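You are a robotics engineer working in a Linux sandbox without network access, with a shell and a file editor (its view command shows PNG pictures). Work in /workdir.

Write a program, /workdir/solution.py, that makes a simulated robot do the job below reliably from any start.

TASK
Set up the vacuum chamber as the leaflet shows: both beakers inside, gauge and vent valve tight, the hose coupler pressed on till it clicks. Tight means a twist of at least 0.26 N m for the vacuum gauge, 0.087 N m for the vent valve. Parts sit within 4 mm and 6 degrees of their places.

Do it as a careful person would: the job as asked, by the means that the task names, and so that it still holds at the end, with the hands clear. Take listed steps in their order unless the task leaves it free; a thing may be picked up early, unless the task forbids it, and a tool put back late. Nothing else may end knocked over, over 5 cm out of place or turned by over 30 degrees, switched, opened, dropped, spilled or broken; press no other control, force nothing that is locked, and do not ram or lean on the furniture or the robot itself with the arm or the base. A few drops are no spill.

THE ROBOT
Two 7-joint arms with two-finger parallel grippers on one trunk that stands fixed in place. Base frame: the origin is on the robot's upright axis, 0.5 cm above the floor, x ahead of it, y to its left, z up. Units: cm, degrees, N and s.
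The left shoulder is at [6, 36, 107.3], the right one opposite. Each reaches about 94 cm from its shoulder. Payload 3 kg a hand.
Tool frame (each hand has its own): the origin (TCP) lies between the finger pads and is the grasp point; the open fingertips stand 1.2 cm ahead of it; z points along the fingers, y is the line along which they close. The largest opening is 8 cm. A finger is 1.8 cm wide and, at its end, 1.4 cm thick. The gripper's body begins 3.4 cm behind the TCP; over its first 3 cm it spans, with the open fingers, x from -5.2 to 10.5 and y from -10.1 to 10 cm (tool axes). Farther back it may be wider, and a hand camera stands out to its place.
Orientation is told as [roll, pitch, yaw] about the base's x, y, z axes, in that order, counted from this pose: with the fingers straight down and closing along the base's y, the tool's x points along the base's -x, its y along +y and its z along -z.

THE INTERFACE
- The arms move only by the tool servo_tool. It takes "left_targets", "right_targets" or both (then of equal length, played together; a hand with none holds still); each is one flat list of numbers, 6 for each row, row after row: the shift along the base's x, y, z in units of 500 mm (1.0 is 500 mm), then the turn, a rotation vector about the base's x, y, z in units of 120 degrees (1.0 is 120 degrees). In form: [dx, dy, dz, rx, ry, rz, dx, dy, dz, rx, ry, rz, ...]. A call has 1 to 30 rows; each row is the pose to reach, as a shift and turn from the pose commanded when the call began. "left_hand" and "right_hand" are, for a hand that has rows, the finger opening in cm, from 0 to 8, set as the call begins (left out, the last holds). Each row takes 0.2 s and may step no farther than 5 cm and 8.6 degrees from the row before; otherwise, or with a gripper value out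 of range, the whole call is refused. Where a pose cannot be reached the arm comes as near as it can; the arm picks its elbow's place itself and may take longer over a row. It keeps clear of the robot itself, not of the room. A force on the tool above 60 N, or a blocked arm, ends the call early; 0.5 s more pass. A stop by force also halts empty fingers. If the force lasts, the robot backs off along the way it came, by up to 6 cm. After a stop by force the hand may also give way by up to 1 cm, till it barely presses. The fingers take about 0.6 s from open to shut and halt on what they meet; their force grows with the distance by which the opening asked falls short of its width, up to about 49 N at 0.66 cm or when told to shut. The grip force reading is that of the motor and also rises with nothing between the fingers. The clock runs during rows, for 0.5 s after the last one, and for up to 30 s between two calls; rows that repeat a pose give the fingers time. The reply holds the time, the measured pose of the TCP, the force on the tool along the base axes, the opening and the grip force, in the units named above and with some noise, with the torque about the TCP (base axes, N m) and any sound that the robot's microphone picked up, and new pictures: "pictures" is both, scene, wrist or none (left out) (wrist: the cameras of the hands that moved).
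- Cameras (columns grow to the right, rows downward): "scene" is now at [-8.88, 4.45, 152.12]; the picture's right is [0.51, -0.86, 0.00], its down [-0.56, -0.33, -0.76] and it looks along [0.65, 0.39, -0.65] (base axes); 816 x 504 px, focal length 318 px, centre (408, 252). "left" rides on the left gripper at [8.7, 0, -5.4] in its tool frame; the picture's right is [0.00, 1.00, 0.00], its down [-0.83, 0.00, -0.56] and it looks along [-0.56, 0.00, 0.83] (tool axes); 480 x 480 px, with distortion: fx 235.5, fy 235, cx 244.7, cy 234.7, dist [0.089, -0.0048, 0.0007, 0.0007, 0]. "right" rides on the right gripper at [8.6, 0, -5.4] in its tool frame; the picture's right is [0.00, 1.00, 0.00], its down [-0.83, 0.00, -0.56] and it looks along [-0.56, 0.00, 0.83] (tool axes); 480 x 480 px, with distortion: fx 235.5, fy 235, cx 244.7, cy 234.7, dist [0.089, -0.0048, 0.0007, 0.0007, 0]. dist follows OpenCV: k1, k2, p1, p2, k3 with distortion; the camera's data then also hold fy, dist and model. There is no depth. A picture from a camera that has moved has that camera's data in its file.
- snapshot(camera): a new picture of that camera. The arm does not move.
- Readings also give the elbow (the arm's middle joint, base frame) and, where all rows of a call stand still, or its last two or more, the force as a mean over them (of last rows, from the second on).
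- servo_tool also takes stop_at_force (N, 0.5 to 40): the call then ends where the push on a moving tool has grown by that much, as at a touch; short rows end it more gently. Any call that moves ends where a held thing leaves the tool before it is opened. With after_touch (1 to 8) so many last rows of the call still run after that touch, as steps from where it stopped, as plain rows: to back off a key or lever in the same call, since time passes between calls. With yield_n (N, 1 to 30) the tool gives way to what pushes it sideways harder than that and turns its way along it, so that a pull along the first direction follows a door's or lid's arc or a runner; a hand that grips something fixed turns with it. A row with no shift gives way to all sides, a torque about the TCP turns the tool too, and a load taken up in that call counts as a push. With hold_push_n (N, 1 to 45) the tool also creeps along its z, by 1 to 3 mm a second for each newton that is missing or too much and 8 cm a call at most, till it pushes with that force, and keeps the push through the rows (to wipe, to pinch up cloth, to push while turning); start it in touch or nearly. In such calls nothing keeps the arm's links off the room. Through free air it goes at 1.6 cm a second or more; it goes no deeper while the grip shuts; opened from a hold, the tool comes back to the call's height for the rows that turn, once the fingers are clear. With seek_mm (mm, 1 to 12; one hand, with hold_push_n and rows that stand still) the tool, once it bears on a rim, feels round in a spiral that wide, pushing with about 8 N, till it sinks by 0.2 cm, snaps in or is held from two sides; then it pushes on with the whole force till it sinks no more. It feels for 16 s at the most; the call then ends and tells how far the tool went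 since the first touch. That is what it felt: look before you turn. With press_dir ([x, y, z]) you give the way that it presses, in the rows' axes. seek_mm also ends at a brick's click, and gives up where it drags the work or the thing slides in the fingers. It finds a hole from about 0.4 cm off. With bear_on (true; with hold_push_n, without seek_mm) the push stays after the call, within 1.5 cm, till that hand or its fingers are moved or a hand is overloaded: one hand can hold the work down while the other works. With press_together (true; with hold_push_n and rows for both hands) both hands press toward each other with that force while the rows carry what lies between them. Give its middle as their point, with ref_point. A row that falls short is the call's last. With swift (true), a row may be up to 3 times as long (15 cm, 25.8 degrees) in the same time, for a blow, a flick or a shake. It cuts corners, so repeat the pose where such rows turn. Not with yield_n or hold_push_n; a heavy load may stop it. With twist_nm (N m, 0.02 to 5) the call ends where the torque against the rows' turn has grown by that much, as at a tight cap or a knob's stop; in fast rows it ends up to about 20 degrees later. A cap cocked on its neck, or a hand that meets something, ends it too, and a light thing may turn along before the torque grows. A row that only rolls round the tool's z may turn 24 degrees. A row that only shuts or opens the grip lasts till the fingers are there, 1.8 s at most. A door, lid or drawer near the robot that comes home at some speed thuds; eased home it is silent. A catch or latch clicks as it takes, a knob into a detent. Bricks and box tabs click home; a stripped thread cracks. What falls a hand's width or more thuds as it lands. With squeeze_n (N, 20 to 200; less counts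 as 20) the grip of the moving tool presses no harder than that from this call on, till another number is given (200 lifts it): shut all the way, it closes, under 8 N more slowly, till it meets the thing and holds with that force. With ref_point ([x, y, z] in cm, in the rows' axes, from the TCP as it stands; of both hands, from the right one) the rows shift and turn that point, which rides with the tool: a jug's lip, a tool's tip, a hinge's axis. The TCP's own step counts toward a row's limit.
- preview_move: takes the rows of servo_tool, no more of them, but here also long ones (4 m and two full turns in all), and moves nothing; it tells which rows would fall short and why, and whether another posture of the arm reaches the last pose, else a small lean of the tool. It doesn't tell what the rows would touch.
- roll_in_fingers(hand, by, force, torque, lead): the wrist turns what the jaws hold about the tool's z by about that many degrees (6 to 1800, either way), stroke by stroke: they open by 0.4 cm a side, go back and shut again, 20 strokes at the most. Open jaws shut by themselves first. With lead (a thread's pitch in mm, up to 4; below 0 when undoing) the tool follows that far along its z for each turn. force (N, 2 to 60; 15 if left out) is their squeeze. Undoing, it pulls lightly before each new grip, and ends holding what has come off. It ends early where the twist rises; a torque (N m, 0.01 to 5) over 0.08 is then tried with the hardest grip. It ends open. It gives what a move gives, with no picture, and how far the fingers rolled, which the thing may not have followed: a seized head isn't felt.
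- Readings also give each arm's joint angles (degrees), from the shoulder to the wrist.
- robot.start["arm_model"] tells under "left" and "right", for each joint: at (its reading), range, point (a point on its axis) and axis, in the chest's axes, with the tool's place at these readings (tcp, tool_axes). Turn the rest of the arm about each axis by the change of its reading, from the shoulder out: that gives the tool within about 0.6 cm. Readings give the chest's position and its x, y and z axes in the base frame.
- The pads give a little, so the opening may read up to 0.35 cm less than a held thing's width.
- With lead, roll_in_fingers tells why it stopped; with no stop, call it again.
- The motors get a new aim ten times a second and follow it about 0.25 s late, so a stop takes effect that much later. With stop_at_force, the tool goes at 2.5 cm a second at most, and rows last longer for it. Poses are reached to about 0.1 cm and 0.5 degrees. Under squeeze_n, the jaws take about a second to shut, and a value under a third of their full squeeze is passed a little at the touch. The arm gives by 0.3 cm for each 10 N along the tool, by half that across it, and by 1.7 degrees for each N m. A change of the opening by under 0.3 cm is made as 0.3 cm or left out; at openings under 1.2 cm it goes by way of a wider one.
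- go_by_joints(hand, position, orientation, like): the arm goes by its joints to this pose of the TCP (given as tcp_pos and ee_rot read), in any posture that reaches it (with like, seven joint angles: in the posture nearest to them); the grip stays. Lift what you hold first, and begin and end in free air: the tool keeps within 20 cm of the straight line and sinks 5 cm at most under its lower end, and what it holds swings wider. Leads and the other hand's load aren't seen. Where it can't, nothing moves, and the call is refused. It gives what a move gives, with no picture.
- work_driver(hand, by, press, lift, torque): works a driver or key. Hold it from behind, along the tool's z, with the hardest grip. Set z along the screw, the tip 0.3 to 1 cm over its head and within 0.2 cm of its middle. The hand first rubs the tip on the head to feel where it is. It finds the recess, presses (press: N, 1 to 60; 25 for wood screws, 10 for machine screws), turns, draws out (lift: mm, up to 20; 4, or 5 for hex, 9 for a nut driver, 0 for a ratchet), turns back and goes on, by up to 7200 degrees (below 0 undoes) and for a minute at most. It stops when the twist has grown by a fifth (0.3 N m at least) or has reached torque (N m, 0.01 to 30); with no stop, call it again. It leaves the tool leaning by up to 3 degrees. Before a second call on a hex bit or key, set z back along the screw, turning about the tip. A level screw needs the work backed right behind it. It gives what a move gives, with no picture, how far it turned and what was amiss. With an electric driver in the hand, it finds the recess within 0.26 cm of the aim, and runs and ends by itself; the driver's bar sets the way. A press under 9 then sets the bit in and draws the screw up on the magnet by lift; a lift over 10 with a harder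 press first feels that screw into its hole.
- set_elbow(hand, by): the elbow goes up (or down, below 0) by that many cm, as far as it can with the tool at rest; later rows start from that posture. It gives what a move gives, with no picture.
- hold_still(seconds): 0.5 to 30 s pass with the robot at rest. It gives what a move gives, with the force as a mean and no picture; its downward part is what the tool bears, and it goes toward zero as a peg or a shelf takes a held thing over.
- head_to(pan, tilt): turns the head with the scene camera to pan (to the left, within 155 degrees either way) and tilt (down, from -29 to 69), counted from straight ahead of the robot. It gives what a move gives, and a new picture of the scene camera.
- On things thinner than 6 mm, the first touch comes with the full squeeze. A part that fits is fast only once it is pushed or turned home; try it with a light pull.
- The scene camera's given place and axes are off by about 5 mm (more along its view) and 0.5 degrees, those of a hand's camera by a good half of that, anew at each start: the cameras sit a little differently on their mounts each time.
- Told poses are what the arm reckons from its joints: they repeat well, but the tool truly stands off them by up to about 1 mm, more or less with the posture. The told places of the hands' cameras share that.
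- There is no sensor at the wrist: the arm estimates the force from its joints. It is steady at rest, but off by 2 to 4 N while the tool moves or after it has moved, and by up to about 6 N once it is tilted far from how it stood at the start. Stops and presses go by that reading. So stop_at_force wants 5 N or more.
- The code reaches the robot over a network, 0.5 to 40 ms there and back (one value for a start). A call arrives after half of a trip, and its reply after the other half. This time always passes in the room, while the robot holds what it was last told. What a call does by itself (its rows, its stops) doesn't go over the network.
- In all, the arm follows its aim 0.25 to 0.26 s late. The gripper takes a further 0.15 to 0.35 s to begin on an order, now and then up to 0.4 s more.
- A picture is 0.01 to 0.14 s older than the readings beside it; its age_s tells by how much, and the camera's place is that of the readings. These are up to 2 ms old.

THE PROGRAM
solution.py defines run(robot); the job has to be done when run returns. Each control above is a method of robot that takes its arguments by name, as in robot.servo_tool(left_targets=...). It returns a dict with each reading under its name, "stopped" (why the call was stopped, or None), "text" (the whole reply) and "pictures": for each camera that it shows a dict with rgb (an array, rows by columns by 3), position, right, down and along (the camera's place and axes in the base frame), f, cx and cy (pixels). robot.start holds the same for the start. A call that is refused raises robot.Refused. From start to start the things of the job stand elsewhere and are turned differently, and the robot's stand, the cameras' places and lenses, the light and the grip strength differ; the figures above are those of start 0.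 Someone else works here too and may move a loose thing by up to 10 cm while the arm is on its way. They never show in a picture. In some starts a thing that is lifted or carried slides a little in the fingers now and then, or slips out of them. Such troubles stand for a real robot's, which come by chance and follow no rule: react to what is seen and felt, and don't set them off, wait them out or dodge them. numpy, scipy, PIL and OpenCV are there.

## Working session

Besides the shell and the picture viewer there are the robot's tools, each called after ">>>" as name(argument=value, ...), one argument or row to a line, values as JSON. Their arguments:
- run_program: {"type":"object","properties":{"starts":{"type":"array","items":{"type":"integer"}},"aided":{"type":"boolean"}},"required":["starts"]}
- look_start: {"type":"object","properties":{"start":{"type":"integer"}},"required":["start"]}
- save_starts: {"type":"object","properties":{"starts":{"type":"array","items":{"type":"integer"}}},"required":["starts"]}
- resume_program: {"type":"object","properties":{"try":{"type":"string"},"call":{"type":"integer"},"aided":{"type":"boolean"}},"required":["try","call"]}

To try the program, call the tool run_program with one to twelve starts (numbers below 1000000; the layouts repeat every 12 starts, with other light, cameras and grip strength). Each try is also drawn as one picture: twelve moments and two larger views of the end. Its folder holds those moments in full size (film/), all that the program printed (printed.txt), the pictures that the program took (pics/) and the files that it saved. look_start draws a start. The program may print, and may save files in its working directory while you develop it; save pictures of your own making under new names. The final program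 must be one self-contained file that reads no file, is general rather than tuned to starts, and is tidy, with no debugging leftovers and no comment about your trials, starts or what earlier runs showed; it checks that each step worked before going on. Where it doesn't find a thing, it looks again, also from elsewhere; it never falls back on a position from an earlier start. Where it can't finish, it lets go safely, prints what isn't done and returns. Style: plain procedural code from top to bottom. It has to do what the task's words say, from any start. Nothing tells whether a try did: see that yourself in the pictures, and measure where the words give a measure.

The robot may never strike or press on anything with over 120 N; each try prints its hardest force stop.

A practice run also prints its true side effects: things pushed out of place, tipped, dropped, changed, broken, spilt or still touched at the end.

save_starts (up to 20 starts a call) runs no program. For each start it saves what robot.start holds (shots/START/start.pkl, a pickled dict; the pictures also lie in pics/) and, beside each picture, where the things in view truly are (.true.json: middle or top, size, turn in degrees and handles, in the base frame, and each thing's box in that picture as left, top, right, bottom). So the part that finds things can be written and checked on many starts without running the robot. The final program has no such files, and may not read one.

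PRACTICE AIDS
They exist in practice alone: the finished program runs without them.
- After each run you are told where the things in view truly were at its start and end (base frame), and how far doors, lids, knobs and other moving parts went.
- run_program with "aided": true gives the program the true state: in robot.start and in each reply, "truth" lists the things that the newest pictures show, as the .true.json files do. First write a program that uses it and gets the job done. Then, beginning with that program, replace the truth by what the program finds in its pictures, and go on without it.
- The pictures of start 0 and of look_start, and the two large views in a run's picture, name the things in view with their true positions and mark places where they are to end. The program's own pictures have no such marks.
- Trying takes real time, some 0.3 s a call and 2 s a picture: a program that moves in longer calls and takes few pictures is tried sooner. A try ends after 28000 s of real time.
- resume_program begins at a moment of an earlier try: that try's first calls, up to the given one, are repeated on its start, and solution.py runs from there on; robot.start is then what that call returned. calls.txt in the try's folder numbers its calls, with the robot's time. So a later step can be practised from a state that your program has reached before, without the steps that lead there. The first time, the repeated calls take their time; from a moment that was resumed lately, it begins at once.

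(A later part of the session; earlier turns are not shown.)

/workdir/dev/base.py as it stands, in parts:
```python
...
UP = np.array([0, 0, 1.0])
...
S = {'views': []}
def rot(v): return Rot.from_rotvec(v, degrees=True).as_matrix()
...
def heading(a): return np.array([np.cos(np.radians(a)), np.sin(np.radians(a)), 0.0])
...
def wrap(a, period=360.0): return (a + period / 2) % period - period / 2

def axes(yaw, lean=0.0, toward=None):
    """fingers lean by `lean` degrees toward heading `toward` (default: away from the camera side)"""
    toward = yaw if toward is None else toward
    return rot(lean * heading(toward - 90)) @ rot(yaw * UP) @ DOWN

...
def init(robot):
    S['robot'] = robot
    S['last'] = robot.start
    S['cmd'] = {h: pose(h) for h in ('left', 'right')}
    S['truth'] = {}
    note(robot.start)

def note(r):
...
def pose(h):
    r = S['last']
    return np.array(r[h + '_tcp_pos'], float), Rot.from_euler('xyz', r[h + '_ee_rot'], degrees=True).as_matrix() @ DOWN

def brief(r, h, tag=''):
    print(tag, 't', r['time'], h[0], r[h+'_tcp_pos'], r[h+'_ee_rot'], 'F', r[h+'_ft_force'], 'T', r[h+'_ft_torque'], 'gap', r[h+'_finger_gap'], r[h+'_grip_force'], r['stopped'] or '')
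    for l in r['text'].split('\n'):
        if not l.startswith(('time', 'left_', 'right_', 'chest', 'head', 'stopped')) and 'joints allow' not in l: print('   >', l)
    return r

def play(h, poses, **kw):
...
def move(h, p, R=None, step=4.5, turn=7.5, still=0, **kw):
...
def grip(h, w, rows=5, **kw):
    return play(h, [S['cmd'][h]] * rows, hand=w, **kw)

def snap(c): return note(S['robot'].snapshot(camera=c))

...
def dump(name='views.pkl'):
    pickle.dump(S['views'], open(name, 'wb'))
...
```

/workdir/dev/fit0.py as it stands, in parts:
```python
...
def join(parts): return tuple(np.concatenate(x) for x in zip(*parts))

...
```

View /workdir/pics/m.png

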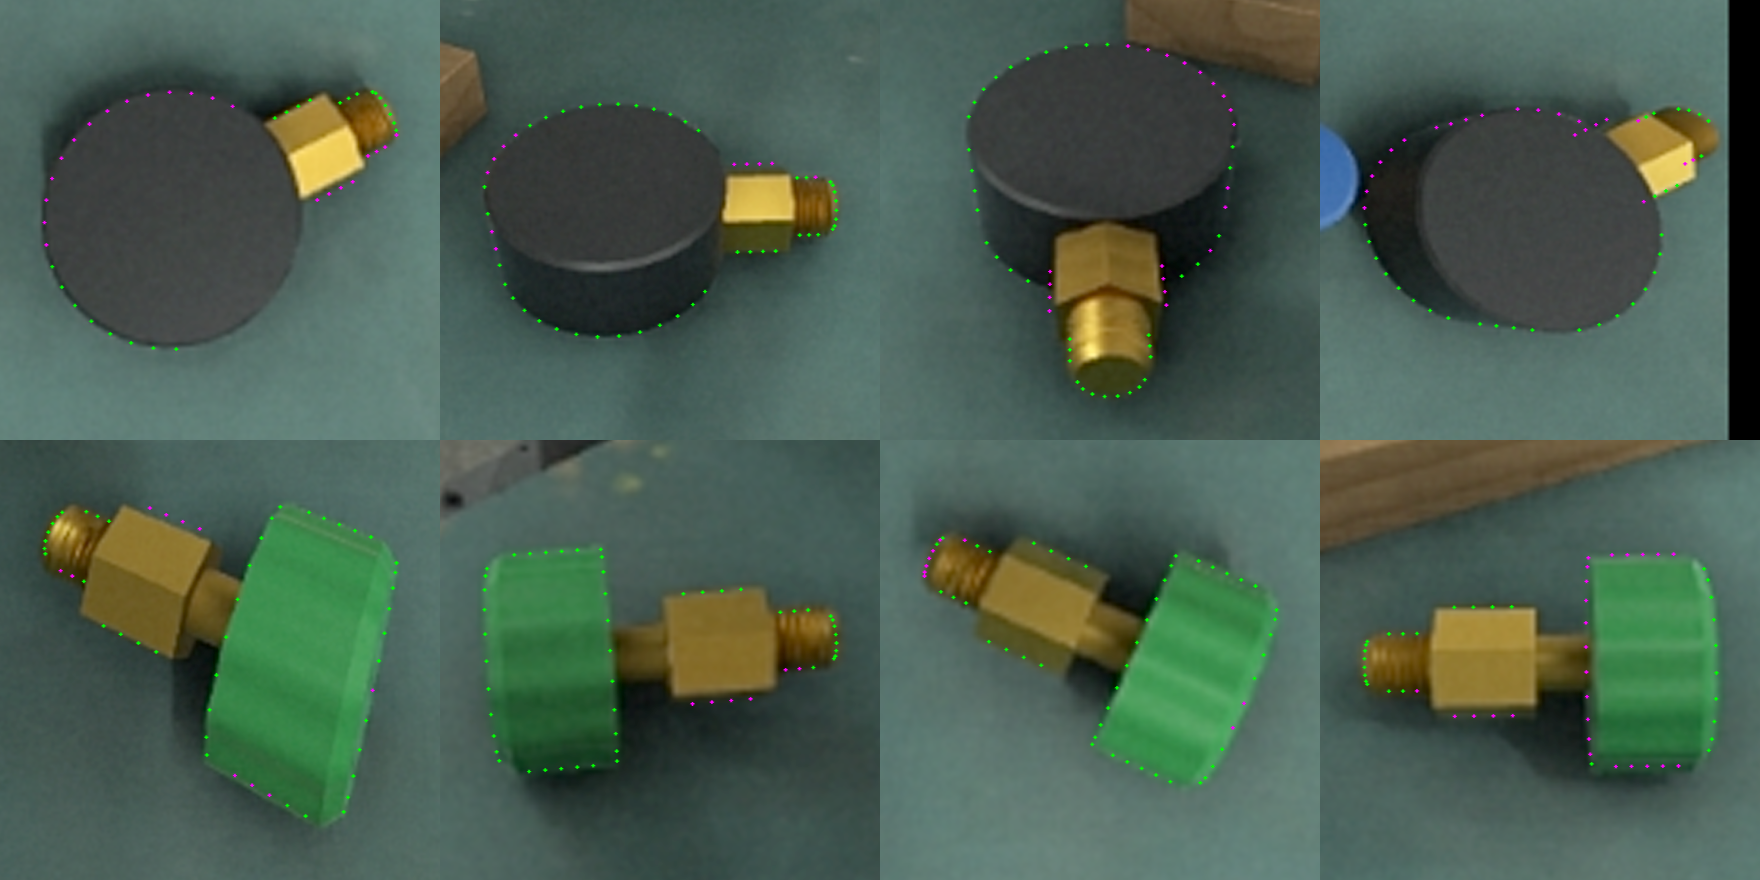

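```bash
cd /workdir/dev; cat > e4.py <<'E'
h='right'
def B(r,t=''): return brief(r,h,t)
def relocate(c,u0,c1,u1,w,z):
    y0=u0 if abs(wrap(u0-45))<100 else u0+180
    y1=y0+wrap(u1-u0)
    c=np.array([c[0],c[1],z]); c1=np.array([c1[0],c1[1],z])
    move(h,c+10*UP,axes(y0),hand=w); move(h,c,step=2,still=1)
    B(grip(h,0,squeeze_n=30),'grip'); move(h,c+7*UP,step=2); move(h,c1+7*UP,axes(y1),pictures='wrist'); B(move(h,c1+.05*UP,step=1,still=2),'down'); grip(h,w); move(h,c1+10*UP,pictures='wrist')
def tiltpick(head,w,z,L):
    head=np.array(head); p=np.array([head[0],head[1],z]); R=axes(180,-50)
    move(h,p+12*UP,R,hand=w); move(h,p-5*R[:,2]+UP,still=1,pictures='wrist'); B(move(h,p,step=1,still=2,pictures='wrist'),'at')
    B(grip(h,0,rows=7,squeeze_n=200,pictures='wrist'),'grip')
    tip=R.T@(head+L*heading(0)-p)
    move(h,p+14*UP,step=2,pictures='wrist')
    return tip
def run(robot):
    init(robot)
    move('left',[55,45,110])
    knob=np.array([64.111,-30.709,75.8])+4.0*np.array([-.415,-.91,0])
    relocate(knob,65.5,[60,-33],0,4.5,76.2)
    tip=tiltpick([60,-33,75.8],4.5,76.0,4.0)
    port=np.array([66.377,-7.56,78.07])
    R=axes(0,40)
    move(h,port+10*UP-R@tip,R); B(move(h,port+.5*UP-R@tip,step=2,still=3,pictures='wrist'),'above')
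    for dz in (0,-.2,-.4,-.6,-.8,-1.0):
        r=B(move(h,port+dz*UP-R@tip,step=.2,still=3),'in %.1f'%dz)
        if r['right_ft_force'][2]>6: break
    snap(h)
    B(grip(h,4.5,pictures='wrist'),'open')
    p=S['cmd'][h][0]; move(h,p-6*R[:,2],step=1,pictures='wrist'); print(S['truth']['vent valve'])
    move(h,p+12*UP,axes(0),pictures='wrist')
    # gauge via holder
    disc=np.array([70.755,-46.57,75.4])
    move(h,disc+20*UP)
    c=np.array([disc[0],disc[1],76.6]); c1=np.array([60,-33,76.6])
    move(h,c+10*UP,axes(100),hand=6.5); move(h,c,step=2,still=1); B(grip(h,0),'grip'); move(h,c+8*UP,step=2); move(h,c1+8*UP,axes(163.25),pictures='wrist'); B(move(h,c1+.05*UP,step=1,still=2),'down'); grip(h,6.5); move(h,c1+10*UP,pictures='wrist')
    print(S['truth']['vacuum gauge'])
    tip=tiltpick([60,-33,75.4],6.5,76.0,4.8)
    hole=np.array([71.146,-32.992,76.28])-5.9*heading(-89.15)
    move(h,hole+10*UP-R@tip,R); B(move(h,hole+.5*UP-R@tip,step=2,still=3,pictures='wrist'),'above')
    for dz in (0,-.3,-.6,-.8,-1.0):
        r=B(move(h,hole+dz*UP-R@tip,step=.2,still=3),'in %.1f'%dz)
        if r['right_ft_force'][2]>6: break
    snap(h)
    B(grip(h,6.5,pictures='wrist'),'open')
    p=S['cmd'][h][0]; move(h,p-6*R[:,2],step=1,pictures='wrist'); print(S['truth']['vacuum gauge'])
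    move(h,p+12*UP,axes(0),pictures='wrist')
    dump()
E
cat base.py e4.py > ../solution.py
```

```text
(no output)
```

>>> run_program(
  starts=[7],
  aided=true,
)

```text
start 7: the program ran to its end; ended at 109 s after 54 calls; force stops 0; side effects: none; picture: runs/007_start7/film.png
truly, at the start (base frame, cm): vacuum pot middle [84.3, 12.4, 79.6], turned 1.0 degrees; cup carrier middle [62.2, 13.6, 78.8], turned 163.0 degrees; silicone beaker middle [82.9, 27.6, 78.3], turned -54.0 degrees; silicone beaker middle [81.4, 48.7, 78.3], turned -37.0 degrees; rim gasket middle [62.6, 40.1, 75.1], turned -77.0 degrees; chamber lid middle [67.0, -13.6, 77.3], turned -84.0 degrees; vacuum gauge middle [71.3, -47.6, 75.4], turned -154.0 degrees; vent valve middle [63.1, -32.9, 75.8], turned 66.0 degrees; hose coupler middle [71.8, -39.8, 78.3], turned -89.0 degrees; fittings holder middle [71.1, -33.0, 76.1], turned -89.0 degrees; leaflet middle [105.9, 27.6, 88.1], turned -88.0 degrees; vacuum hose middle [96.5, -25.4, 75.6]
truly, at the end (base frame, cm): vacuum pot middle [84.3, 12.4, 79.6], turned 1.0 degrees; cup carrier middle [62.2, 13.6, 78.8], turned 163.0 degrees; silicone beaker middle [82.9, 27.6, 78.3], turned -54.0 degrees; silicone beaker middle [81.4, 48.7, 78.3], turned -37.0 degrees; rim gasket middle [62.6, 40.1, 75.1], turned -77.0 degrees; chamber lid middle [67.0, -13.6, 77.3], turned -84.0 degrees; vacuum gauge middle [71.0, -27.1, 79.0], turned 90.0 degrees; vent valve middle [66.4, -7.6, 79.8], turned 165.0 degrees; hose coupler middle [71.9, -39.8, 78.3], turned -88.0 degrees; fittings holder middle [71.2, -33.1, 76.1], turned -88.0 degrees; vacuum hose middle [96.6, -25.4, 75.6]
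0.1] F [-0.3, -1.7, 0.3] T [0.09, 0.28, 0.01] gap 2.88 63.7 
in 0.0 t 45.2 r [66.19, -7.56, 82.08] [0.0, -40.0, 0.1] F [1.0, -0.8, -0.2] T [0.02, 0.42, -0.02] gap 2.88 64.3 
in -0.2 t 46.7 r [66.19, -7.57, 81.85] [0.0, -40.0, 0.1] F [1.2, -1.1, -0.1] T [0.03, 0.48, -0.02] gap 2.88 64.1 
in -0.4 t 48.2 r [66.22, -7.58, 81.68] [0.0, -40.0, 0.1] F [1.6, -1.3, -0.1] T [0.01, 0.52, -0.04] gap 2.88 63.9 
in -0.6 t 49.6 r [66.19, -7.61, 81.54] [0.3, -40.0, -0.1] F [1.4, -2.4, 1.7] T [0.09, 0.49, -0.14] gap 2.88 64.2 
in -0.8 t 51.1 r [66.19, -7.6, 81.54] [0.2, -40.0, -0.1] F [0.8, -4.6, 5.4] T [0.09, 0.51, -0.15] gap 2.88 63.1 
in -1.0 t 52.6 r [66.2, -7.6, 81.53] [0.2, -40.1, -0.1] F [0.6, -5.2, 9.7] T [0.07, 0.53, -0.14] gap 2.88 64.1 
open t 55.0 r [66.2, -7.6, 81.54] [0.2, -40.0, -0.1] F [1.4, -1.3, 0.7] T [-0.01, 0.46, -0.12] gap 4.48 0.0 
{'name': 'vent valve', 'centre': [66.4, -7.6, 79.8], 'size': [3.0, 3.0, 4.8], 'yaw': 165.0, 'tilt': 0, 'foot_top_z': [77.4, 82.2]}
grip t 68.0 r [70.81, -46.57, 76.59] [-0.1, 0.0, 100.1] F [1.6, -2.2, -0.4] T [0.21, 0.44, -0.13] gap 4.88 64.0 
down t 74.2 r [60.04, -32.95, 76.64] [-0.1, -0.1, 163.2] F [2.6, -0.5, -1.3] T [-0.12, 0.43, -0.13] gap 4.88 63.8 
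{'name': 'vacuum gauge', 'centre': [61.1, -33.0, 75.4], 'size': [5.0, 2.2, 7.3], 'yaw': -91.0, 'tilt': 90, 'foot_top_z': [74.3, 76.5]}
at t 83.0 r [59.97, -32.97, 75.98] [0.0, 50.1, -180.0] F [-0.5, -1.9, 0.6] T [-0.22, 0.24, -0.02] gap 6.48 0.1 
grip t 85.4 r [59.96, -32.97, 75.98] [0.1, 50.1, -179.9] F [-0.5, -2.2, 0.7] T [-0.22, 0.2, 0.0] gap 4.92 63.8 
above t 95.7 r [70.49, -27.1, 81.53] [-0.3, -40.2, 0.5] F [0.9, -1.3, -1.8] T [-0.17, 0.18, 0.19] gap 4.92 64.0 
in 0.0 t 97.5 r [70.49, -27.11, 81.11] [-0.3, -40.2, 0.5] F [1.0, -0.3, -1.4] T [-0.23, 0.16, 0.06] gap 4.92 64.0 
in -0.3 t 99.0 r [70.52, -27.09, 80.74] [-0.3, -40.2, 0.5] F [1.2, -0.6, -0.9] T [-0.22, 0.22, 0.16] gap 4.92 63.7 
in -0.6 t 100.5 r [70.48, -27.1, 80.5] [-0.3, -40.2, 0.5] F [1.4, -1.0, -1.4] T [-0.26, 0.15, 0.14] gap 4.92 64.2 
in -0.8 t 102.0 r [70.5, -27.11, 80.25] [-0.3, -40.2, 0.5] F [0.9, -0.8, -1.0] T [-0.27, 0.12, 0.1] gap 4.92 63.6 
in -1.0 t 103.6 r [70.45, -27.09, 80.21] [-0.4, -40.2, 0.5] F [0.2, -1.0, 2.3] T [-0.26, 0.1, 0.05] gap 4.92 63.4 
open t 105.5 r [70.46, -27.1, 80.11] [0.0, -40.2, 0.0] F [1.0, -0.5, 0.1] T [-0.22, 0.11, 0.04] gap 6.52 0.0 
{'name': 'vacuum gauge', 'centre': [71.0, -27.1, 79.0], 'size': [5.0, 2.2, 7.3], 'yaw': 90.0, 'tilt': 0, 'foot_top_z': [75.3, 82.6]}
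```

```bash
cd /workdir/runs/007_start7; head -6 printed.txt; tail -22 calls.txt | tr '\n' ';'; cat > /workdir/dev/vs.py <<'E'
import pickle,cv2,numpy as np,sys
V=pickle.load(open(sys.argv[1],'rb')); cols=int(sys.argv[2]); size=int(sys.argv[3])
idx=[int(a) for a in sys.argv[4:]] or range(len(V))
ims=[]
for i in idx:
    v=V[i]
    if v['cam']=='scene': 
        if len(sys.argv)<=4: continue
        im=v['rgb'][:,156:660,::-1].copy()
    else: im=v['rgb'][::-1,::-1,::-1].copy()
    im=np.clip(255*(im/255.)**0.8,0,255).astype(np.uint8)
    im=cv2.resize(im,(size,size),interpolation=cv2.INTER_AREA if size<480 else cv2.INTER_CUBIC)
    cv2.putText(im,'%d %s'%(i,v.get('tag') or ''),(3,14),0,0.5,(0,255,255),1); ims.append(im)
while len(ims)%cols: ims.append(ims[0]*0)
cv2.imwrite('/workdir/pics/m.png',np.vstack([np.hstack(ims[i:i+cols]) for i in range(0,len(ims),cols)]))
E
python3 /workdir/dev/vs.py views.pkl 6 300
```

```text
grip t 8.4 r [62.65, -34.32, 76.54] [-1.6, 0.0, 65.4] F [1.2, -2.9, 7.8] T [-0.31, -0.2, 0.02] gap 2.8 31.0 
down t 14.4 r [60.02, -32.96, 76.48] [0.2, 0.0, 0.3] F [-0.2, -1.0, 6.4] T [-0.27, 0.43, -0.05] gap 2.8 30.6 
at t 30.8 r [59.94, -33.02, 75.97] [0.0, 50.1, 179.9] F [-1.2, -2.6, -1.5] T [-0.05, 0.12, 0.09] gap 4.52 0.1 
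grip t 33.1 r [59.93, -33.03, 75.97] [0.0, 50.1, 179.9] F [-1.1, -2.4, -1.5] T [-0.04, 0.09, 0.08] gap 2.88 64.1 
above t 43.4 r [66.19, -7.57, 82.54] [0.0, -40.0, 0.1] F [-0.3, -1.7, 0.3] T [0.09, 0.28, 0.01] gap 2.88 63.7 
in 0.0 t 45.2 r [66.19, -7.56, 82.08] [0.0, -40.0, 0.1] F [1.0, -0.8, -0.2] T [0.02, 0.42, -0.02] gap 2.88 64.3 
33 69.4 s servo_tool;34 71.7 s servo_tool;35 74.2 s servo_tool;36 76.2 s servo_tool;37 77.3 s servo_tool;38 79.8 s servo_tool;39 80.9 s servo_tool;40 83.0 s servo_tool;41 85.4 s servo_tool;42 87.3 s servo_tool;43 91.0 s servo_tool;44 93.6 s servo_tool;45 95.7 s servo_tool;46 97.5 s servo_tool;47 99.0 s servo_tool;48 100.5 s servo_tool;49 102.0 s servo_tool;50 103.6 s servo_tool;51 103.6 s snapshot;52 105.5 s servo_tool;53 107.5 s servo_tool;54 109.2 s servo_tool;
```

View /workdir/pics/m.png

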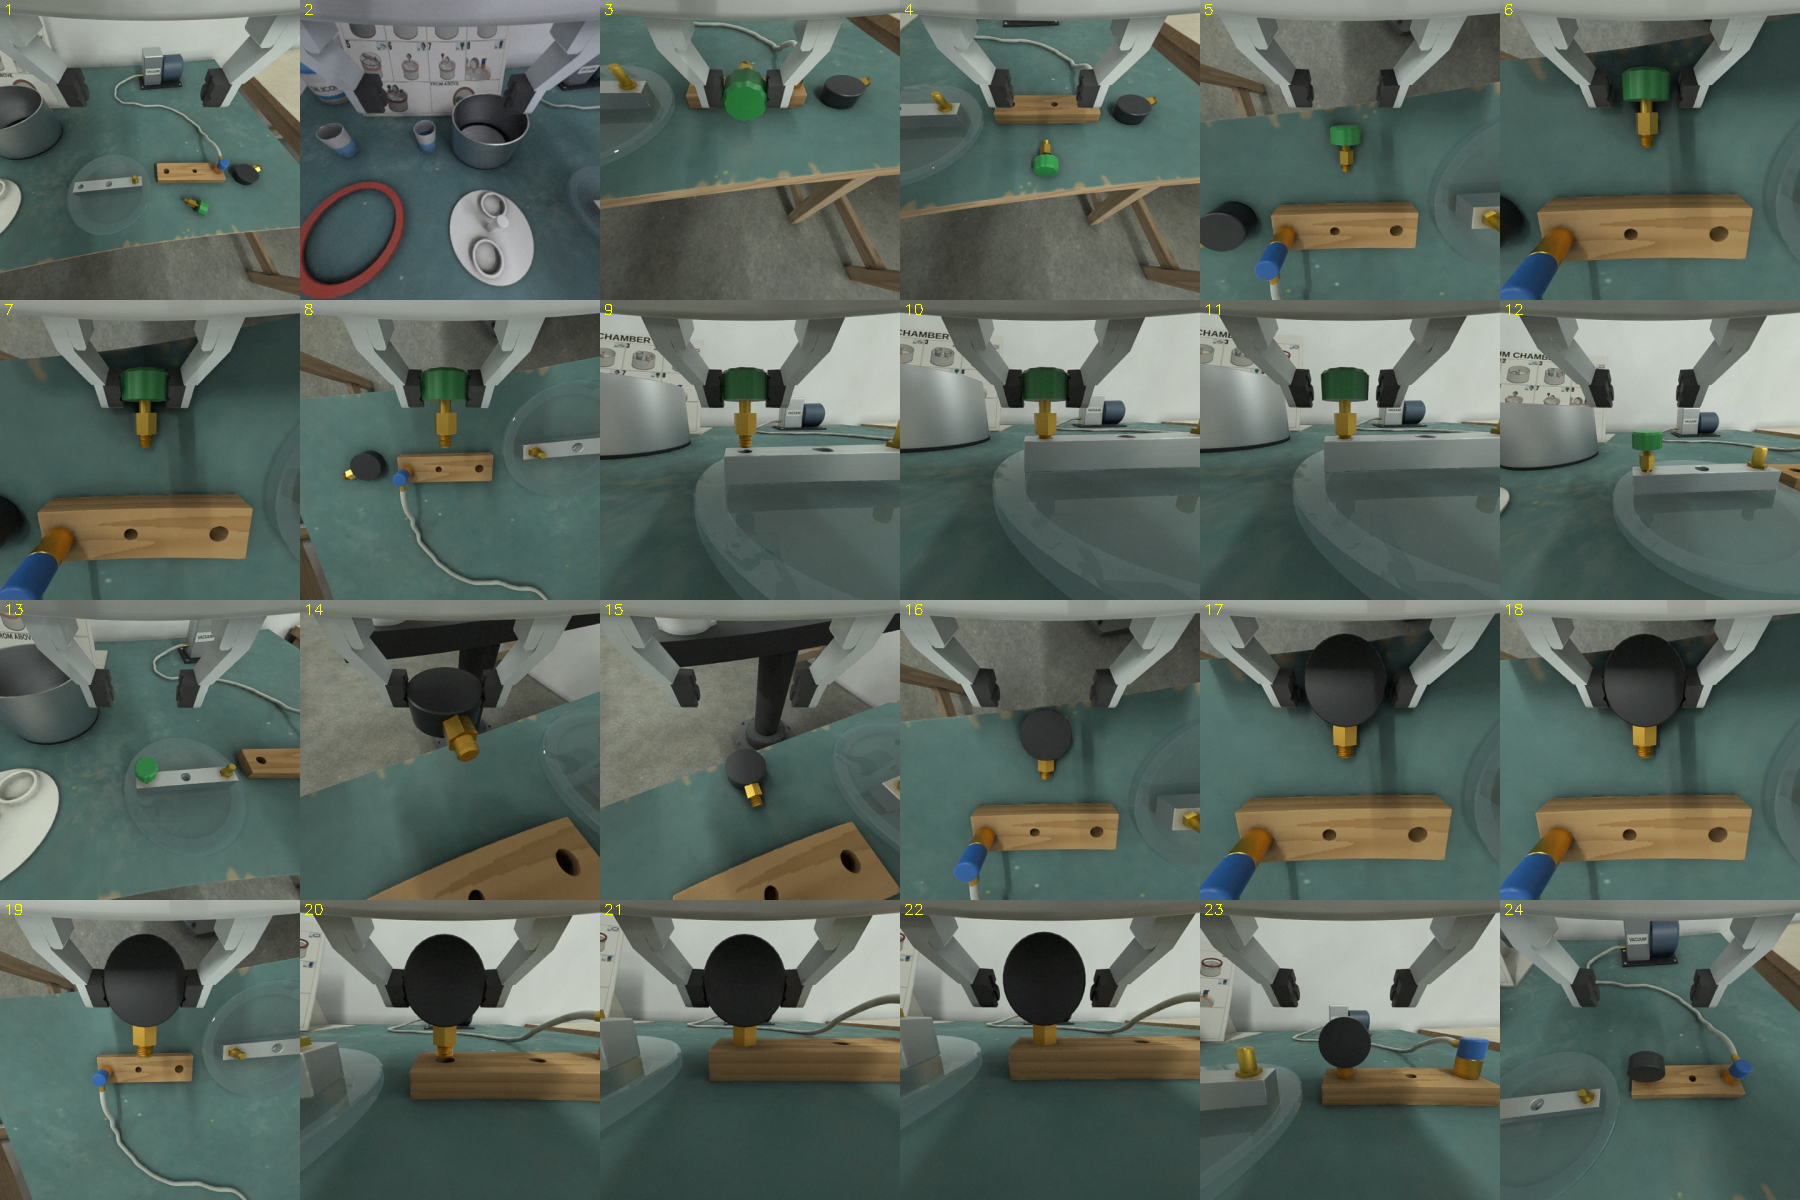

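```bash
cd /workdir/dev; cat > e5.py <<'E'
h='right'
def B(r,t=''): return brief(r,h,t)
def tv(n): 
    t=S['truth'][n]; return t['centre'],t['yaw'],t['tilt']
def run(robot):
    init(robot)
    # gauge from the holder to the middle port, own strokes
    g=np.array([71.0,-27.1,81.4])
    move(h,g+12*UP,axes(90),hand=5); move(h,g,step=2,still=2,pictures='wrist'); B(grip(h,0,rows=7,pictures='wrist'),'grip')
    move(h,g+12*UP,step=1,pictures='wrist')
    port=np.array([66.94,-13.535,78.07]); L=81.4-75.35
    move(h,port+(L+4)*UP,axes(150),pictures='wrist'); B(move(h,port+(L+.4)*UP,step=1,still=2,pictures='wrist'),'above')
    B(move(h,port+(L-1.2)*UP,step=.2,stop_at_force=6,pictures='wrist'),'in')
    B(grip(h,5,pictures='wrist'),'open'); print(tv('vacuum gauge'))
    B(robot.hold_still(seconds=2)); snap(h); print(tv('vacuum gauge'))
    B(grip(h,0,rows=7),'grip')
    for k in range(7):
        for j in range(4):
            p,R=S['cmd'][h]
            r=B(play(h,[(p,rot([0,0,-7.5*i])@R) for i in range(1,7)],hold_push_n=5,twist_nm=0.2),'turn%d.%d'%(k,j))
            if r['stopped']: break
        snap(h); print(tv('vacuum gauge'),tv('chamber lid'))
        if r['stopped']: break
        grip(h,7); p,R=S['cmd'][h]
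        move(h,p,rot([0,0,179.9])@R); B(grip(h,0,rows=7),'grip')
    B(robot.hold_still(seconds=1))
    grip(h,7); move(h,S['cmd'][h][0]+12*UP,pictures='wrist');print(tv('vacuum gauge'),tv('chamber lid'))
    # valve with roll_in_fingers
    v=np.array([66.38,-7.56,82.3])
    move(h,v+10*UP,axes(95),hand=4); move(h,v,step=1,still=2,pictures='wrist')
    for k in range(2):
        r=B(note(robot.roll_in_fingers(hand=h,by=720,force=15,torque=0.12,lead=1.0)),'roll')
        snap(h); print(tv('vent valve'),tv('chamber lid'))
    dump()
E
cat base.py e5.py > ../solution.py
```

```text
(no output)
```

>>> resume_program(
  try="007_start7",
  call=54,
  aided=true,
)

```text
start 7: the program ran to its end; ended at 232 s after 24 calls; force stops 0; side effects: none; picture: runs/008_start7/film.png
truly, at the start (base frame, cm): vacuum pot middle [84.3, 12.4, 79.6], turned 1.0 degrees; cup carrier middle [62.2, 13.6, 78.8], turned 163.0 degrees; silicone beaker middle [82.9, 27.6, 78.3], turned -54.0 degrees; silicone beaker middle [81.4, 48.7, 78.3], turned -37.0 degrees; rim gasket middle [62.6, 40.1, 75.1], turned -77.0 degrees; chamber lid middle [67.0, -13.6, 77.3], turned -84.0 degrees; vacuum gauge middle [71.3, -47.6, 75.4], turned -154.0 degrees; vent valve middle [63.1, -32.9, 75.8], turned 66.0 degrees; hose coupler middle [71.8, -39.8, 78.3], turned -89.0 degrees; fittings holder middle [71.1, -33.0, 76.1], turned -89.0 degrees; leaflet middle [105.9, 27.6, 88.1], turned -88.0 degrees; vacuum hose middle [96.5, -25.4, 75.6]
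truly, at the end (base frame, cm): vacuum pot middle [84.3, 12.4, 79.6], turned 1.0 degrees; cup carrier middle [62.2, 13.6, 78.8], turned 163.0 degrees; silicone beaker middle [82.9, 27.6, 78.3], turned -54.0 degrees; silicone beaker middle [81.4, 48.7, 78.3], turned -37.0 degrees; rim gasket middle [62.6, 40.1, 75.1], turned -77.0 degrees; chamber lid middle [66.3, -13.6, 77.3], turned -90.0 degrees; vacuum gauge middle [66.3, -13.6, 81.1], turned 2.0 degrees; vent valve middle [66.4, -7.6, 79.5], turned 161.0 degrees; hose coupler middle [71.9, -39.8, 78.3], turned -88.0 degrees; fittings holder middle [71.2, -33.1, 76.1], turned -88.0 degrees; vacuum hose middle [96.6, -25.4, 75.6]
43] [0.0, -0.1, 89.7] F [0.5, 0.0, -0.9] T [-0.35, 0.1, -0.04] gap 2.2 64.5 
above t 123.7 r [66.97, -13.59, 84.52] [0.2, 0.0, 149.6] F [1.0, -1.4, -0.2] T [0.14, 0.27, -0.03] gap 2.2 64.2 
 t 125.8 r [67.0, -13.63, 83.66] [0.1, -0.1, 149.5] F [2.1, -1.6, 0.7] T [0.08, 0.31, 0.03] gap 2.2 63.9 stopped in row 8 (right hand): the force on the tool changed by as much as was asked; the commanded pose now lies on the row's line, as far along as the tool got
in t 125.8 r [67.0, -13.63, 83.66] [0.1, -0.1, 149.5] F [2.1, -1.6, 0.7] T [0.08, 0.31, 0.03] gap 2.2 63.9 stopped in row 8 (right hand): the force on the tool changed by as much as was asked; the commanded pose now lies on the row's line, as far along as the tool got
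open t 128.0 r [66.99, -13.57, 83.67] [0.0, -0.1, 149.8] F [2.2, -1.1, 0.9] T [-0.02, 0.39, 0.03] gap 5.0 0.0 
([67.0, -13.6, 81.2], 150.0, 0)
 t 130.5 r [66.99, -13.57, 83.66] [0.0, -0.1, 149.8] F [2.2, -1.1, 0.8] T [-0.02, 0.39, 0.03] gap 5.0 0.1 
([67.0, -13.6, 81.2], 150.0, 0)
grip t 133.1 r [66.99, -13.59, 83.66] [0.1, 0.0, 149.8] F [2.2, -1.8, 0.9] T [-0.04, 0.39, 0.04] gap 2.2 64.2 
turn0.0 t 135.2 r [66.99, -13.57, 83.64] [0.1, -0.1, 104.8] F [2.0, -2.9, 4.5] T [0.16, 0.4, 0.08] gap 2.2 64.2 
turn0.1 t 136.9 r [67.01, -13.57, 83.62] [0.1, -0.2, 59.7] F [2.5, -2.3, 1.8] T [0.12, 0.35, -0.07] gap 2.2 64.4 
 t 138.3 r [67.02, -13.57, 83.61] [0.1, -0.2, 41.3] F [2.1, -2.1, 1.6] T [0.08, 0.34, 0.02] gap 2.2 64.1 stopped in row 3 (right hand): the torque grew by the amount asked; the commanded pose is now the measured one
turn0.2 t 138.3 r [67.02, -13.57, 83.61] [0.1, -0.2, 41.3] F [2.1, -2.1, 1.6] T [0.08, 0.34, 0.02] gap 2.2 64.1 stopped in row 3 (right hand): the torque grew by the amount asked; the commanded pose is now the measured one
([67.0, -13.6, 81.1], 41.0, 0) ([67.0, -13.6, 77.3], -84.0, 0)
 t 139.9 r [67.02, -13.57, 83.61] [0.1, -0.2, 41.3] F [2.2, -2.5, 1.2] T [0.06, 0.35, 0.02] gap 2.2 64.4 
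([67.0, -13.6, 81.1], 41.0, 0) ([67.0, -13.6, 77.3], -84.0, 0)
roll t 202.3 r [66.36, -7.64, 82.06] [0.5, 0.0, 93.5] F [1.2, -1.8, -1.2] T [0.03, 0.4, -0.04] gap 4.44 0.1 
   > fingers rolled: 720.0
   > strokes: 6
([66.4, -7.7, 79.6], 167.0, 0) ([67.0, -13.6, 77.3], -84.0, 0)
roll t 231.7 r [66.39, -7.63, 81.99] [0.1, 0.2, -36.3] F [1.6, -2.3, -3.0] T [-0.18, 0.43, 0.04] gap 4.44 0.0 the twist at the wrist rose to the torque asked for
   > fingers rolled: 322.0
   > strokes: 4
([66.4, -7.6, 79.5], 161.0, 0) ([66.3, -13.6, 77.3], -90.0, 0)
```

```bash
cd /workdir/dev; tail -26 ../runs/008_start7/calls.txt | tr '\n' ';'; cat > e6.py <<'E'
h='right'
def B(r,t=''): return brief(r,h,t)
def tv(n): 
    t=S['truth'][n]; return t['centre'],t['yaw'],t['tilt']
def run(robot):
    init(robot)
    tot=0; done=False
    for k in range(9):
        grip(h,7); p,R=S['cmd'][h]
        move(h,p,axes(190)); grip(h,7,rows=1)
        yaw=190-wrap(190-(41.3-tot),180)%180 if 0 else None
        want=(41.3-tot); want=want+180*np.floor((195-want)/180)
        move(h,p,axes(want)); grip(h,0,rows=7)
        out=[]
        yaw=want
        while yaw>-90:
            p,R=S['cmd'][h]; st=6 if tot<700 else 4
            r=S['robot'].servo_tool(right_targets=[x for i in range(1,6) for x in [0,0,-0.0*i,0,0,-st*i/120]],hold_push_n=15); note(r)
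            S['cmd'][h]=pose(h); yaw-=5*st; tot+=5*st
            out.append('%d:%.2f/%.2f/%.0f'%(tot,r['right_ft_torque'][2],r['right_tcp_pos'][2],r['right_ft_force'][2]))
            if 'crack' in r['text'] or 'sound' in r['text'] or r['stopped']: B(r)
            if r['right_ft_torque'][2]>0.6: done=True;break
        print(' '.join(out)); snap(h); print(tv('vacuum gauge'),tv('chamber lid'))
        if done: break
    for i in range(14):
        p,R=S['cmd'][h]
        r=B(play(h,[(p,rot([0,0,-2*i])@R) for i in range(1,4)],hold_push_n=35))
    snap(h); print(tv('vacuum gauge'),tv('chamber lid'))
E
cat base.py e6.py > ../solution.py
```

```text
53 107.5 s servo_tool;54 109.2 s servo_tool;55 112.2 s servo_tool;56 114.3 s servo_tool;57 116.8 s servo_tool;58 119.8 s servo_tool;59 121.9 s servo_tool;60 123.7 s servo_tool;61 125.8 s servo_tool;62 128.0 s servo_tool;63 130.5 s hold_still;64 130.5 s snapshot;65 133.1 s servo_tool;66 135.2 s servo_tool;67 136.9 s servo_tool;68 138.3 s servo_tool;69 138.4 s snapshot;70 139.9 s hold_still;71 142.0 s servo_tool;72 143.2 s servo_tool;73 145.3 s servo_tool;74 148.2 s servo_tool;75 202.3 s roll_in_fingers;76 202.3 s snapshot;77 231.7 s roll_in_fingers;78 231.8 s snapshot;
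```

>>> resume_program(
  try="008_start7",
  call=70,
  aided=true,
)

```text
start 7: the program ran to its end; ended at 381 s after 133 calls; force stops 2, the hardest at 60 N; side effects: dg gauge is still touched; picture: runs/009_start7/film.png
truly, at the start (base frame, cm): vacuum pot middle [84.3, 12.4, 79.6], turned 1.0 degrees; cup carrier middle [62.2, 13.6, 78.8], turned 163.0 degrees; silicone beaker middle [82.9, 27.6, 78.3], turned -54.0 degrees; silicone beaker middle [81.4, 48.7, 78.3], turned -37.0 degrees; rim gasket middle [62.6, 40.1, 75.1], turned -77.0 degrees; chamber lid middle [67.0, -13.6, 77.3], turned -84.0 degrees; vacuum gauge middle [71.3, -47.6, 75.4], turned -154.0 degrees; vent valve middle [63.1, -32.9, 75.8], turned 66.0 degrees; hose coupler middle [71.8, -39.8, 78.3], turned -89.0 degrees; fittings holder middle [71.1, -33.0, 76.1], turned -89.0 degrees; leaflet middle [105.9, 27.6, 88.1], turned -88.0 degrees; vacuum hose middle [96.5, -25.4, 75.6]
truly, at the end (base frame, cm): vacuum pot middle [84.3, 12.4, 79.6], turned 1.0 degrees; cup carrier middle [62.2, 13.6, 78.8], turned 163.0 degrees; silicone beaker middle [82.9, 27.6, 78.3], turned -54.0 degrees; silicone beaker middle [81.4, 48.7, 78.3], turned -37.0 degrees; rim gasket middle [62.6, 40.1, 75.1], turned -77.0 degrees; chamber lid middle [67.3, -13.7, 77.3], turned -177.0 degrees; vacuum gauge middle [67.3, -13.7, 80.8], turned 57.0 degrees; vent valve middle [73.3, -13.4, 79.6], turned -72.0 degrees; hose coupler middle [71.9, -39.8, 78.3], turned -88.0 degrees; fittings holder middle [71.2, -33.1, 76.1], turned -88.0 degrees; vacuum hose middle [96.6, -25.4, 75.6]
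ardest at 60 N
 t 367.2 r [67.66, -13.45, 80.99] [0.3, 0.1, -67.6] F [-1.9, -6.7, 34.6] T [-0.29, 0.86, 1.73] gap 2.44 64.2 
   > stops so far: 2, the hardest at 60 N
 t 368.3 r [67.69, -13.38, 81.0] [0.2, 0.2, -73.9] F [1.1, -7.8, 35.2] T [0.01, 0.89, 1.67] gap 2.44 64.5 
   > stops so far: 2, the hardest at 60 N
 t 369.6 r [67.67, -13.4, 81.0] [0.3, 0.2, -79.8] F [2.1, -7.4, 34.0] T [-0.25, 0.8, 1.64] gap 2.44 63.9 
   > stops so far: 2, the hardest at 60 N
 t 370.7 r [67.68, -13.38, 81.0] [0.2, 0.4, -85.1] F [0.7, -6.5, 36.2] T [0.12, 1.09, 1.81] gap 2.48 64.6 
   > stops so far: 2, the hardest at 60 N
 t 371.8 r [67.65, -13.42, 81.0] [0.3, 0.4, -91.1] F [-2.0, -8.4, 35.1] T [-0.03, 0.92, 1.91] gap 2.48 64.1 
   > stops so far: 2, the hardest at 60 N
 t 373.0 r [67.67, -13.37, 81.0] [0.3, 0.5, -96.9] F [-1.9, -7.3, 37.7] T [0.08, 0.58, 1.96] gap 2.48 64.0 
   > stops so far: 2, the hardest at 60 N
 t 374.1 r [67.66, -13.39, 81.0] [0.2, 0.7, -103.5] F [1.9, -7.4, 33.6] T [0.0, 0.9, 1.82] gap 2.48 63.8 
   > stops so far: 2, the hardest at 60 N
 t 375.2 r [67.64, -13.39, 81.0] [0.1, 0.8, -108.8] F [-2.2, -6.6, 37.6] T [-0.13, 0.78, 2.26] gap 2.52 64.0 
   > stops so far: 2, the hardest at 60 N
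 t 376.4 r [67.66, -13.4, 80.99] [0.0, 1.0, -115.3] F [4.4, -7.7, 33.9] T [0.51, 0.82, 1.56] gap 2.52 64.2 
   > stops so far: 2, the hardest at 60 N
 t 377.5 r [67.64, -13.38, 80.99] [-0.1, 1.2, -122.0] F [-1.4, -6.7, 37.4] T [0.3, 0.73, 1.75] gap 2.52 64.1 
   > stops so far: 2, the hardest at 60 N
 t 378.6 r [67.62, -13.36, 80.98] [-0.3, 1.1, -127.9] F [0.1, -5.1, 33.8] T [0.58, 0.6, 1.48] gap 2.52 64.5 
   > stops so far: 2, the hardest at 60 N
 t 379.9 r [67.52, -13.43, 80.94] [-0.1, 1.0, -134.2] F [-0.3, -7.1, 35.3] T [0.26, 0.49, 0.81] gap 2.52 63.6 
   > stops so far: 2, the hardest at 60 N
 t 380.6 r [67.53, -13.43, 80.94] [-0.2, 1.0, -134.3] F [-4.2, -3.8, 34.5] T [-0.27, 0.19, 1.95] gap 2.52 64.2 
   > right hand out of reach, approached as far as the arm can: row 1 (row 1: joint 7 at its end (1 is at the shoulder); short by 0.0 cm and 1.0 degrees)
   > stops so far: 2, the hardest at 60 N
 t 380.6 r [67.53, -13.43, 80.94] [-0.2, 1.0, -134.3] F [-4.2, -3.8, 34.5] T [-0.27, 0.19, 1.95] gap 2.52 64.2 
   > right hand out of reach, approached as far as the arm can: row 1 (row 1: joint 7 at its end (1 is at the shoulder); short by 0.0 cm and 1.0 degrees)
   > stops so far: 2, the hardest at 60 N
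([67.3, -13.7, 80.8], 57.0, 0) ([67.3, -13.7, 77.3], -177.0, 0)
```

```bash
cd /workdir/runs/009_start7; grep -v "stops so far" printed.txt | cut -c1-330 | head -34
```

```text
30:0.12/83.51/16 60:0.02/83.51/15 90:-0.15/83.49/15 120:0.07/83.45/14 150:0.06/83.40/14
([67.0, -13.6, 81.1], -109.0, 0) ([67.0, -13.6, 77.3], -83.0, 0)
180:-0.10/82.78/14 210:0.17/82.74/16 240:-0.16/82.75/13 270:-0.01/82.73/15 300:-0.01/82.72/14 330:0.06/82.71/14
([67.1, -13.4, 81.0], 72.0, 0) ([67.1, -13.4, 77.3], -81.0, 0)
360:-0.03/81.76/15 390:0.06/81.74/15 420:-0.09/81.74/15 450:-0.21/81.71/14 480:-0.09/81.70/17 510:0.09/81.69/15
([67.2, -13.6, 81.0], -109.0, 0) ([67.2, -13.6, 77.3], -82.0, 0)
 t 226.2 r [67.18, -13.47, 81.15] [0.0, -0.3, -104.2] F [1.3, -1.4, 1.4] T [-0.21, 0.38, 0.0] gap 7.0 0.0 stopped in row 2 (right hand): the force on the tool passed its limit at 60 N (the readings are from after the stop); the commanded pose is now the measured one
540:0.00/81.63/14 570:0.02/81.63/14 600:-0.07/81.61/14 630:-0.04/81.59/16 660:0.06/81.58/14 690:0.01/81.56/13
([67.3, -13.2, 80.9], 71.0, 0) ([67.3, -13.3, 77.3], -76.0, 0)
 t 247.9 r [67.27, -13.29, 81.07] [0.0, 0.1, -103.8] F [2.3, -2.2, 0.7] T [0.1, 0.54, -0.02] gap 7.0 0.0 stopped in row 2 (right hand): the force on the tool passed its limit at 60 N (the readings are from after the stop); the commanded pose is now the measured one
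720:0.12/81.55/16 740:0.08/81.54/14 760:-0.18/81.54/15 780:0.03/81.52/14 800:-0.03/81.51/15 820:-0.11/81.51/14 840:-0.11/81.48/15 860:0.00/81.48/14
([67.4, -13.2, 80.8], -98.0, 0) ([67.4, -13.2, 77.3], -75.0, 0)
880:-0.03/81.08/16 900:0.01/81.07/12 920:0.02/81.05/18 940:0.10/81.04/17 960:0.00/81.04/12 980:0.02/81.02/18 1000:0.14/81.01/12 1020:0.06/81.00/12 1040:0.02/81.00/16
([67.7, -13.8, 80.8], -174.0, 0) ([67.7, -13.8, 77.3], -82.0, 0)
1060:0.04/81.04/15 1080:-0.05/81.04/16 1100:0.09/81.04/16 1120:-0.14/81.03/14 1140:-0.37/81.03/21 1160:-0.06/81.03/14 1180:-0.13/81.03/14 1200:-0.02/81.02/17 1220:0.05/81.00/17
([67.6, -13.5, 80.8], 151.0, 0) ([67.6, -13.5, 77.3], -107.0, 0)
1240:-0.01/81.05/16 1260:-0.18/81.04/15 1280:-0.20/81.01/13 1300:-0.07/81.01/17 1320:0.05/81.00/19 1340:0.17/81.00/14 1360:1.07/81.00/18
([67.8, -13.8, 80.8], 126.0, 0) ([67.8, -13.8, 77.3], -108.0, 0)
 t 366.1 r [67.57, -13.46, 80.98] [0.2, 0.2, -61.1] F [-5.5, -9.8, 35.1] T [0.03, 0.73, 1.82] gap 2.32 64.4 
 t 367.2 r [67.66, -13.45, 80.99] [0.3, 0.1, -67.6] F [-1.9, -6.7, 34.6] T [-0.29, 0.86, 1.73] gap 2.44 64.2 
 t 368.3 r [67.69, -13.38, 81.0] [0.2, 0.2, -73.9] F [1.1, -7.8, 35.2] T [0.01, 0.89, 1.67] gap 2.44 64.5 
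 t 369.6 r [67.67, -13.4, 81.0] [0.3, 0.2, -79.8] F [2.1, -7.4, 34.0] T [-0.25, 0.8, 1.64] gap 2.44 63.9 
 t 370.7 r [67.68, -13.38, 81.0] [0.2, 0.4, -85.1] F [0.7, -6.5, 36.2] T [0.12, 1.09, 1.81] gap 2.48 64.6 
 t 371.8 r [67.65, -13.42, 81.0] [0.3, 0.4, -91.1] F [-2.0, -8.4, 35.1] T [-0.03, 0.92, 1.91] gap 2.48 64.1 
 t 373.0 r [67.67, -13.37, 81.0] [0.3, 0.5, -96.9] F [-1.9, -7.3, 37.7] T [0.08, 0.58, 1.96] gap 2.48 64.0 
 t 374.1 r [67.66, -13.39, 81.0] [0.2, 0.7, -103.5] F [1.9, -7.4, 33.6] T [0.0, 0.9, 1.82] gap 2.48 63.8 
 t 375.2 r [67.64, -13.39, 81.0] [0.1, 0.8, -108.8] F [-2.2, -6.6, 37.6] T [-0.13, 0.78, 2.26] gap 2.52 64.0 
 t 376.4 r [67.66, -13.4, 80.99] [0.0, 1.0, -115.3] F [4.4, -7.7, 33.9] T [0.51, 0.82, 1.56] gap 2.52 64.2 
 t 377.5 r [67.64, -13.38, 80.99] [-0.1, 1.2, -122.0] F [-1.4, -6.7, 37.4] T [0.3, 0.73, 1.75] gap 2.52 64.1 
 t 378.6 r [67.62, -13.36, 80.98] [-0.3, 1.1, -127.9] F [0.1, -5.1, 33.8] T [0.58, 0.6, 1.48] gap 2.52 64.5 
 t 379.9 r [67.52, -13.43, 80.94] [-0.1, 1.0, -134.2] F [-0.3, -7.1, 35.3] T [0.26, 0.49, 0.81] gap 2.52 63.6 
 t 380.6 r [67.53, -13.43, 80.94] [-0.2, 1.0, -134.3] F [-4.2, -3.8, 34.5] T [-0.27, 0.19, 1.95] gap 2.52 64.2 
   > right hand out of reach, approached as far as the arm can: row 1 (row 1: joint 7 at its end (1 is at the shoulder); short by 0.0 cm and 1.0 degrees)
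 t 380.6 r [67.53, -13.43, 80.94] [-0.2, 1.0, -134.3] F [-4.2, -3.8, 34.5] T [-0.27, 0.19, 1.95] gap 2.52 64.2 
```

```bash
cd /workdir/dev; cat > e7.py <<'E'
h='right'
def B(r,t=''): return brief(r,h,t)
def tv(n): 
    t=S['truth'][n]; return t['centre'][2],t['yaw']
def run(robot):
    init(robot)
    tot=0; done=False
    yaw=41.3; p=S['cmd'][h][0].copy(); zfree=p[2]
    for k in range(8):
        grip(h,7)
        want=yaw+180*np.floor((195-yaw)/180)
        p[2]=zfree; move(h,p,axes(want)); grip(h,0,rows=7)
        out=[]; yaw=want
        pre=0.25 if tot<800 else 0.9
        move(h,p-pre*UP,step=.3)
        while yaw>-90 and not done:
            st=30 if tot<800 else 8
            yaw-=st; tot+=st; zfree-=st/360*0.13; p[2]=zfree
            r=move(h,p-pre*UP,axes(yaw))
            out.append('%d:%.2f/%.2f/%.0f/%.1f%s'%(tot,r['right_ft_torque'][2],r['right_tcp_pos'][2],r['right_ft_force'][2],wrap(r['right_ee_rot'][2]-yaw), '' if tot<800 else str((tv('vacuum gauge')[1],tv('chamber lid')[1]))))
            if 'crack' in r['text'] or 'sound' in r['text'] or r['stopped']: B(r)
            if r['right_ft_torque'][2]>0.3: 
                snap(h); out[-1]+=str((tv('vacuum gauge')[1],tv('chamber lid')[1])); S['n']=S.get('n',0)+1
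            if S.get('n',0)>8: done=True
        print(' '.join(out)); move(h,p,step=.3); snap(h); print(tv('vacuum gauge'),tv('chamber lid'))
        if done: break
    grip(h,7); move(h,p+10*UP,pictures='wrist')
E
cat base.py e7.py > ../solution.py
```

```text
(no output)
```

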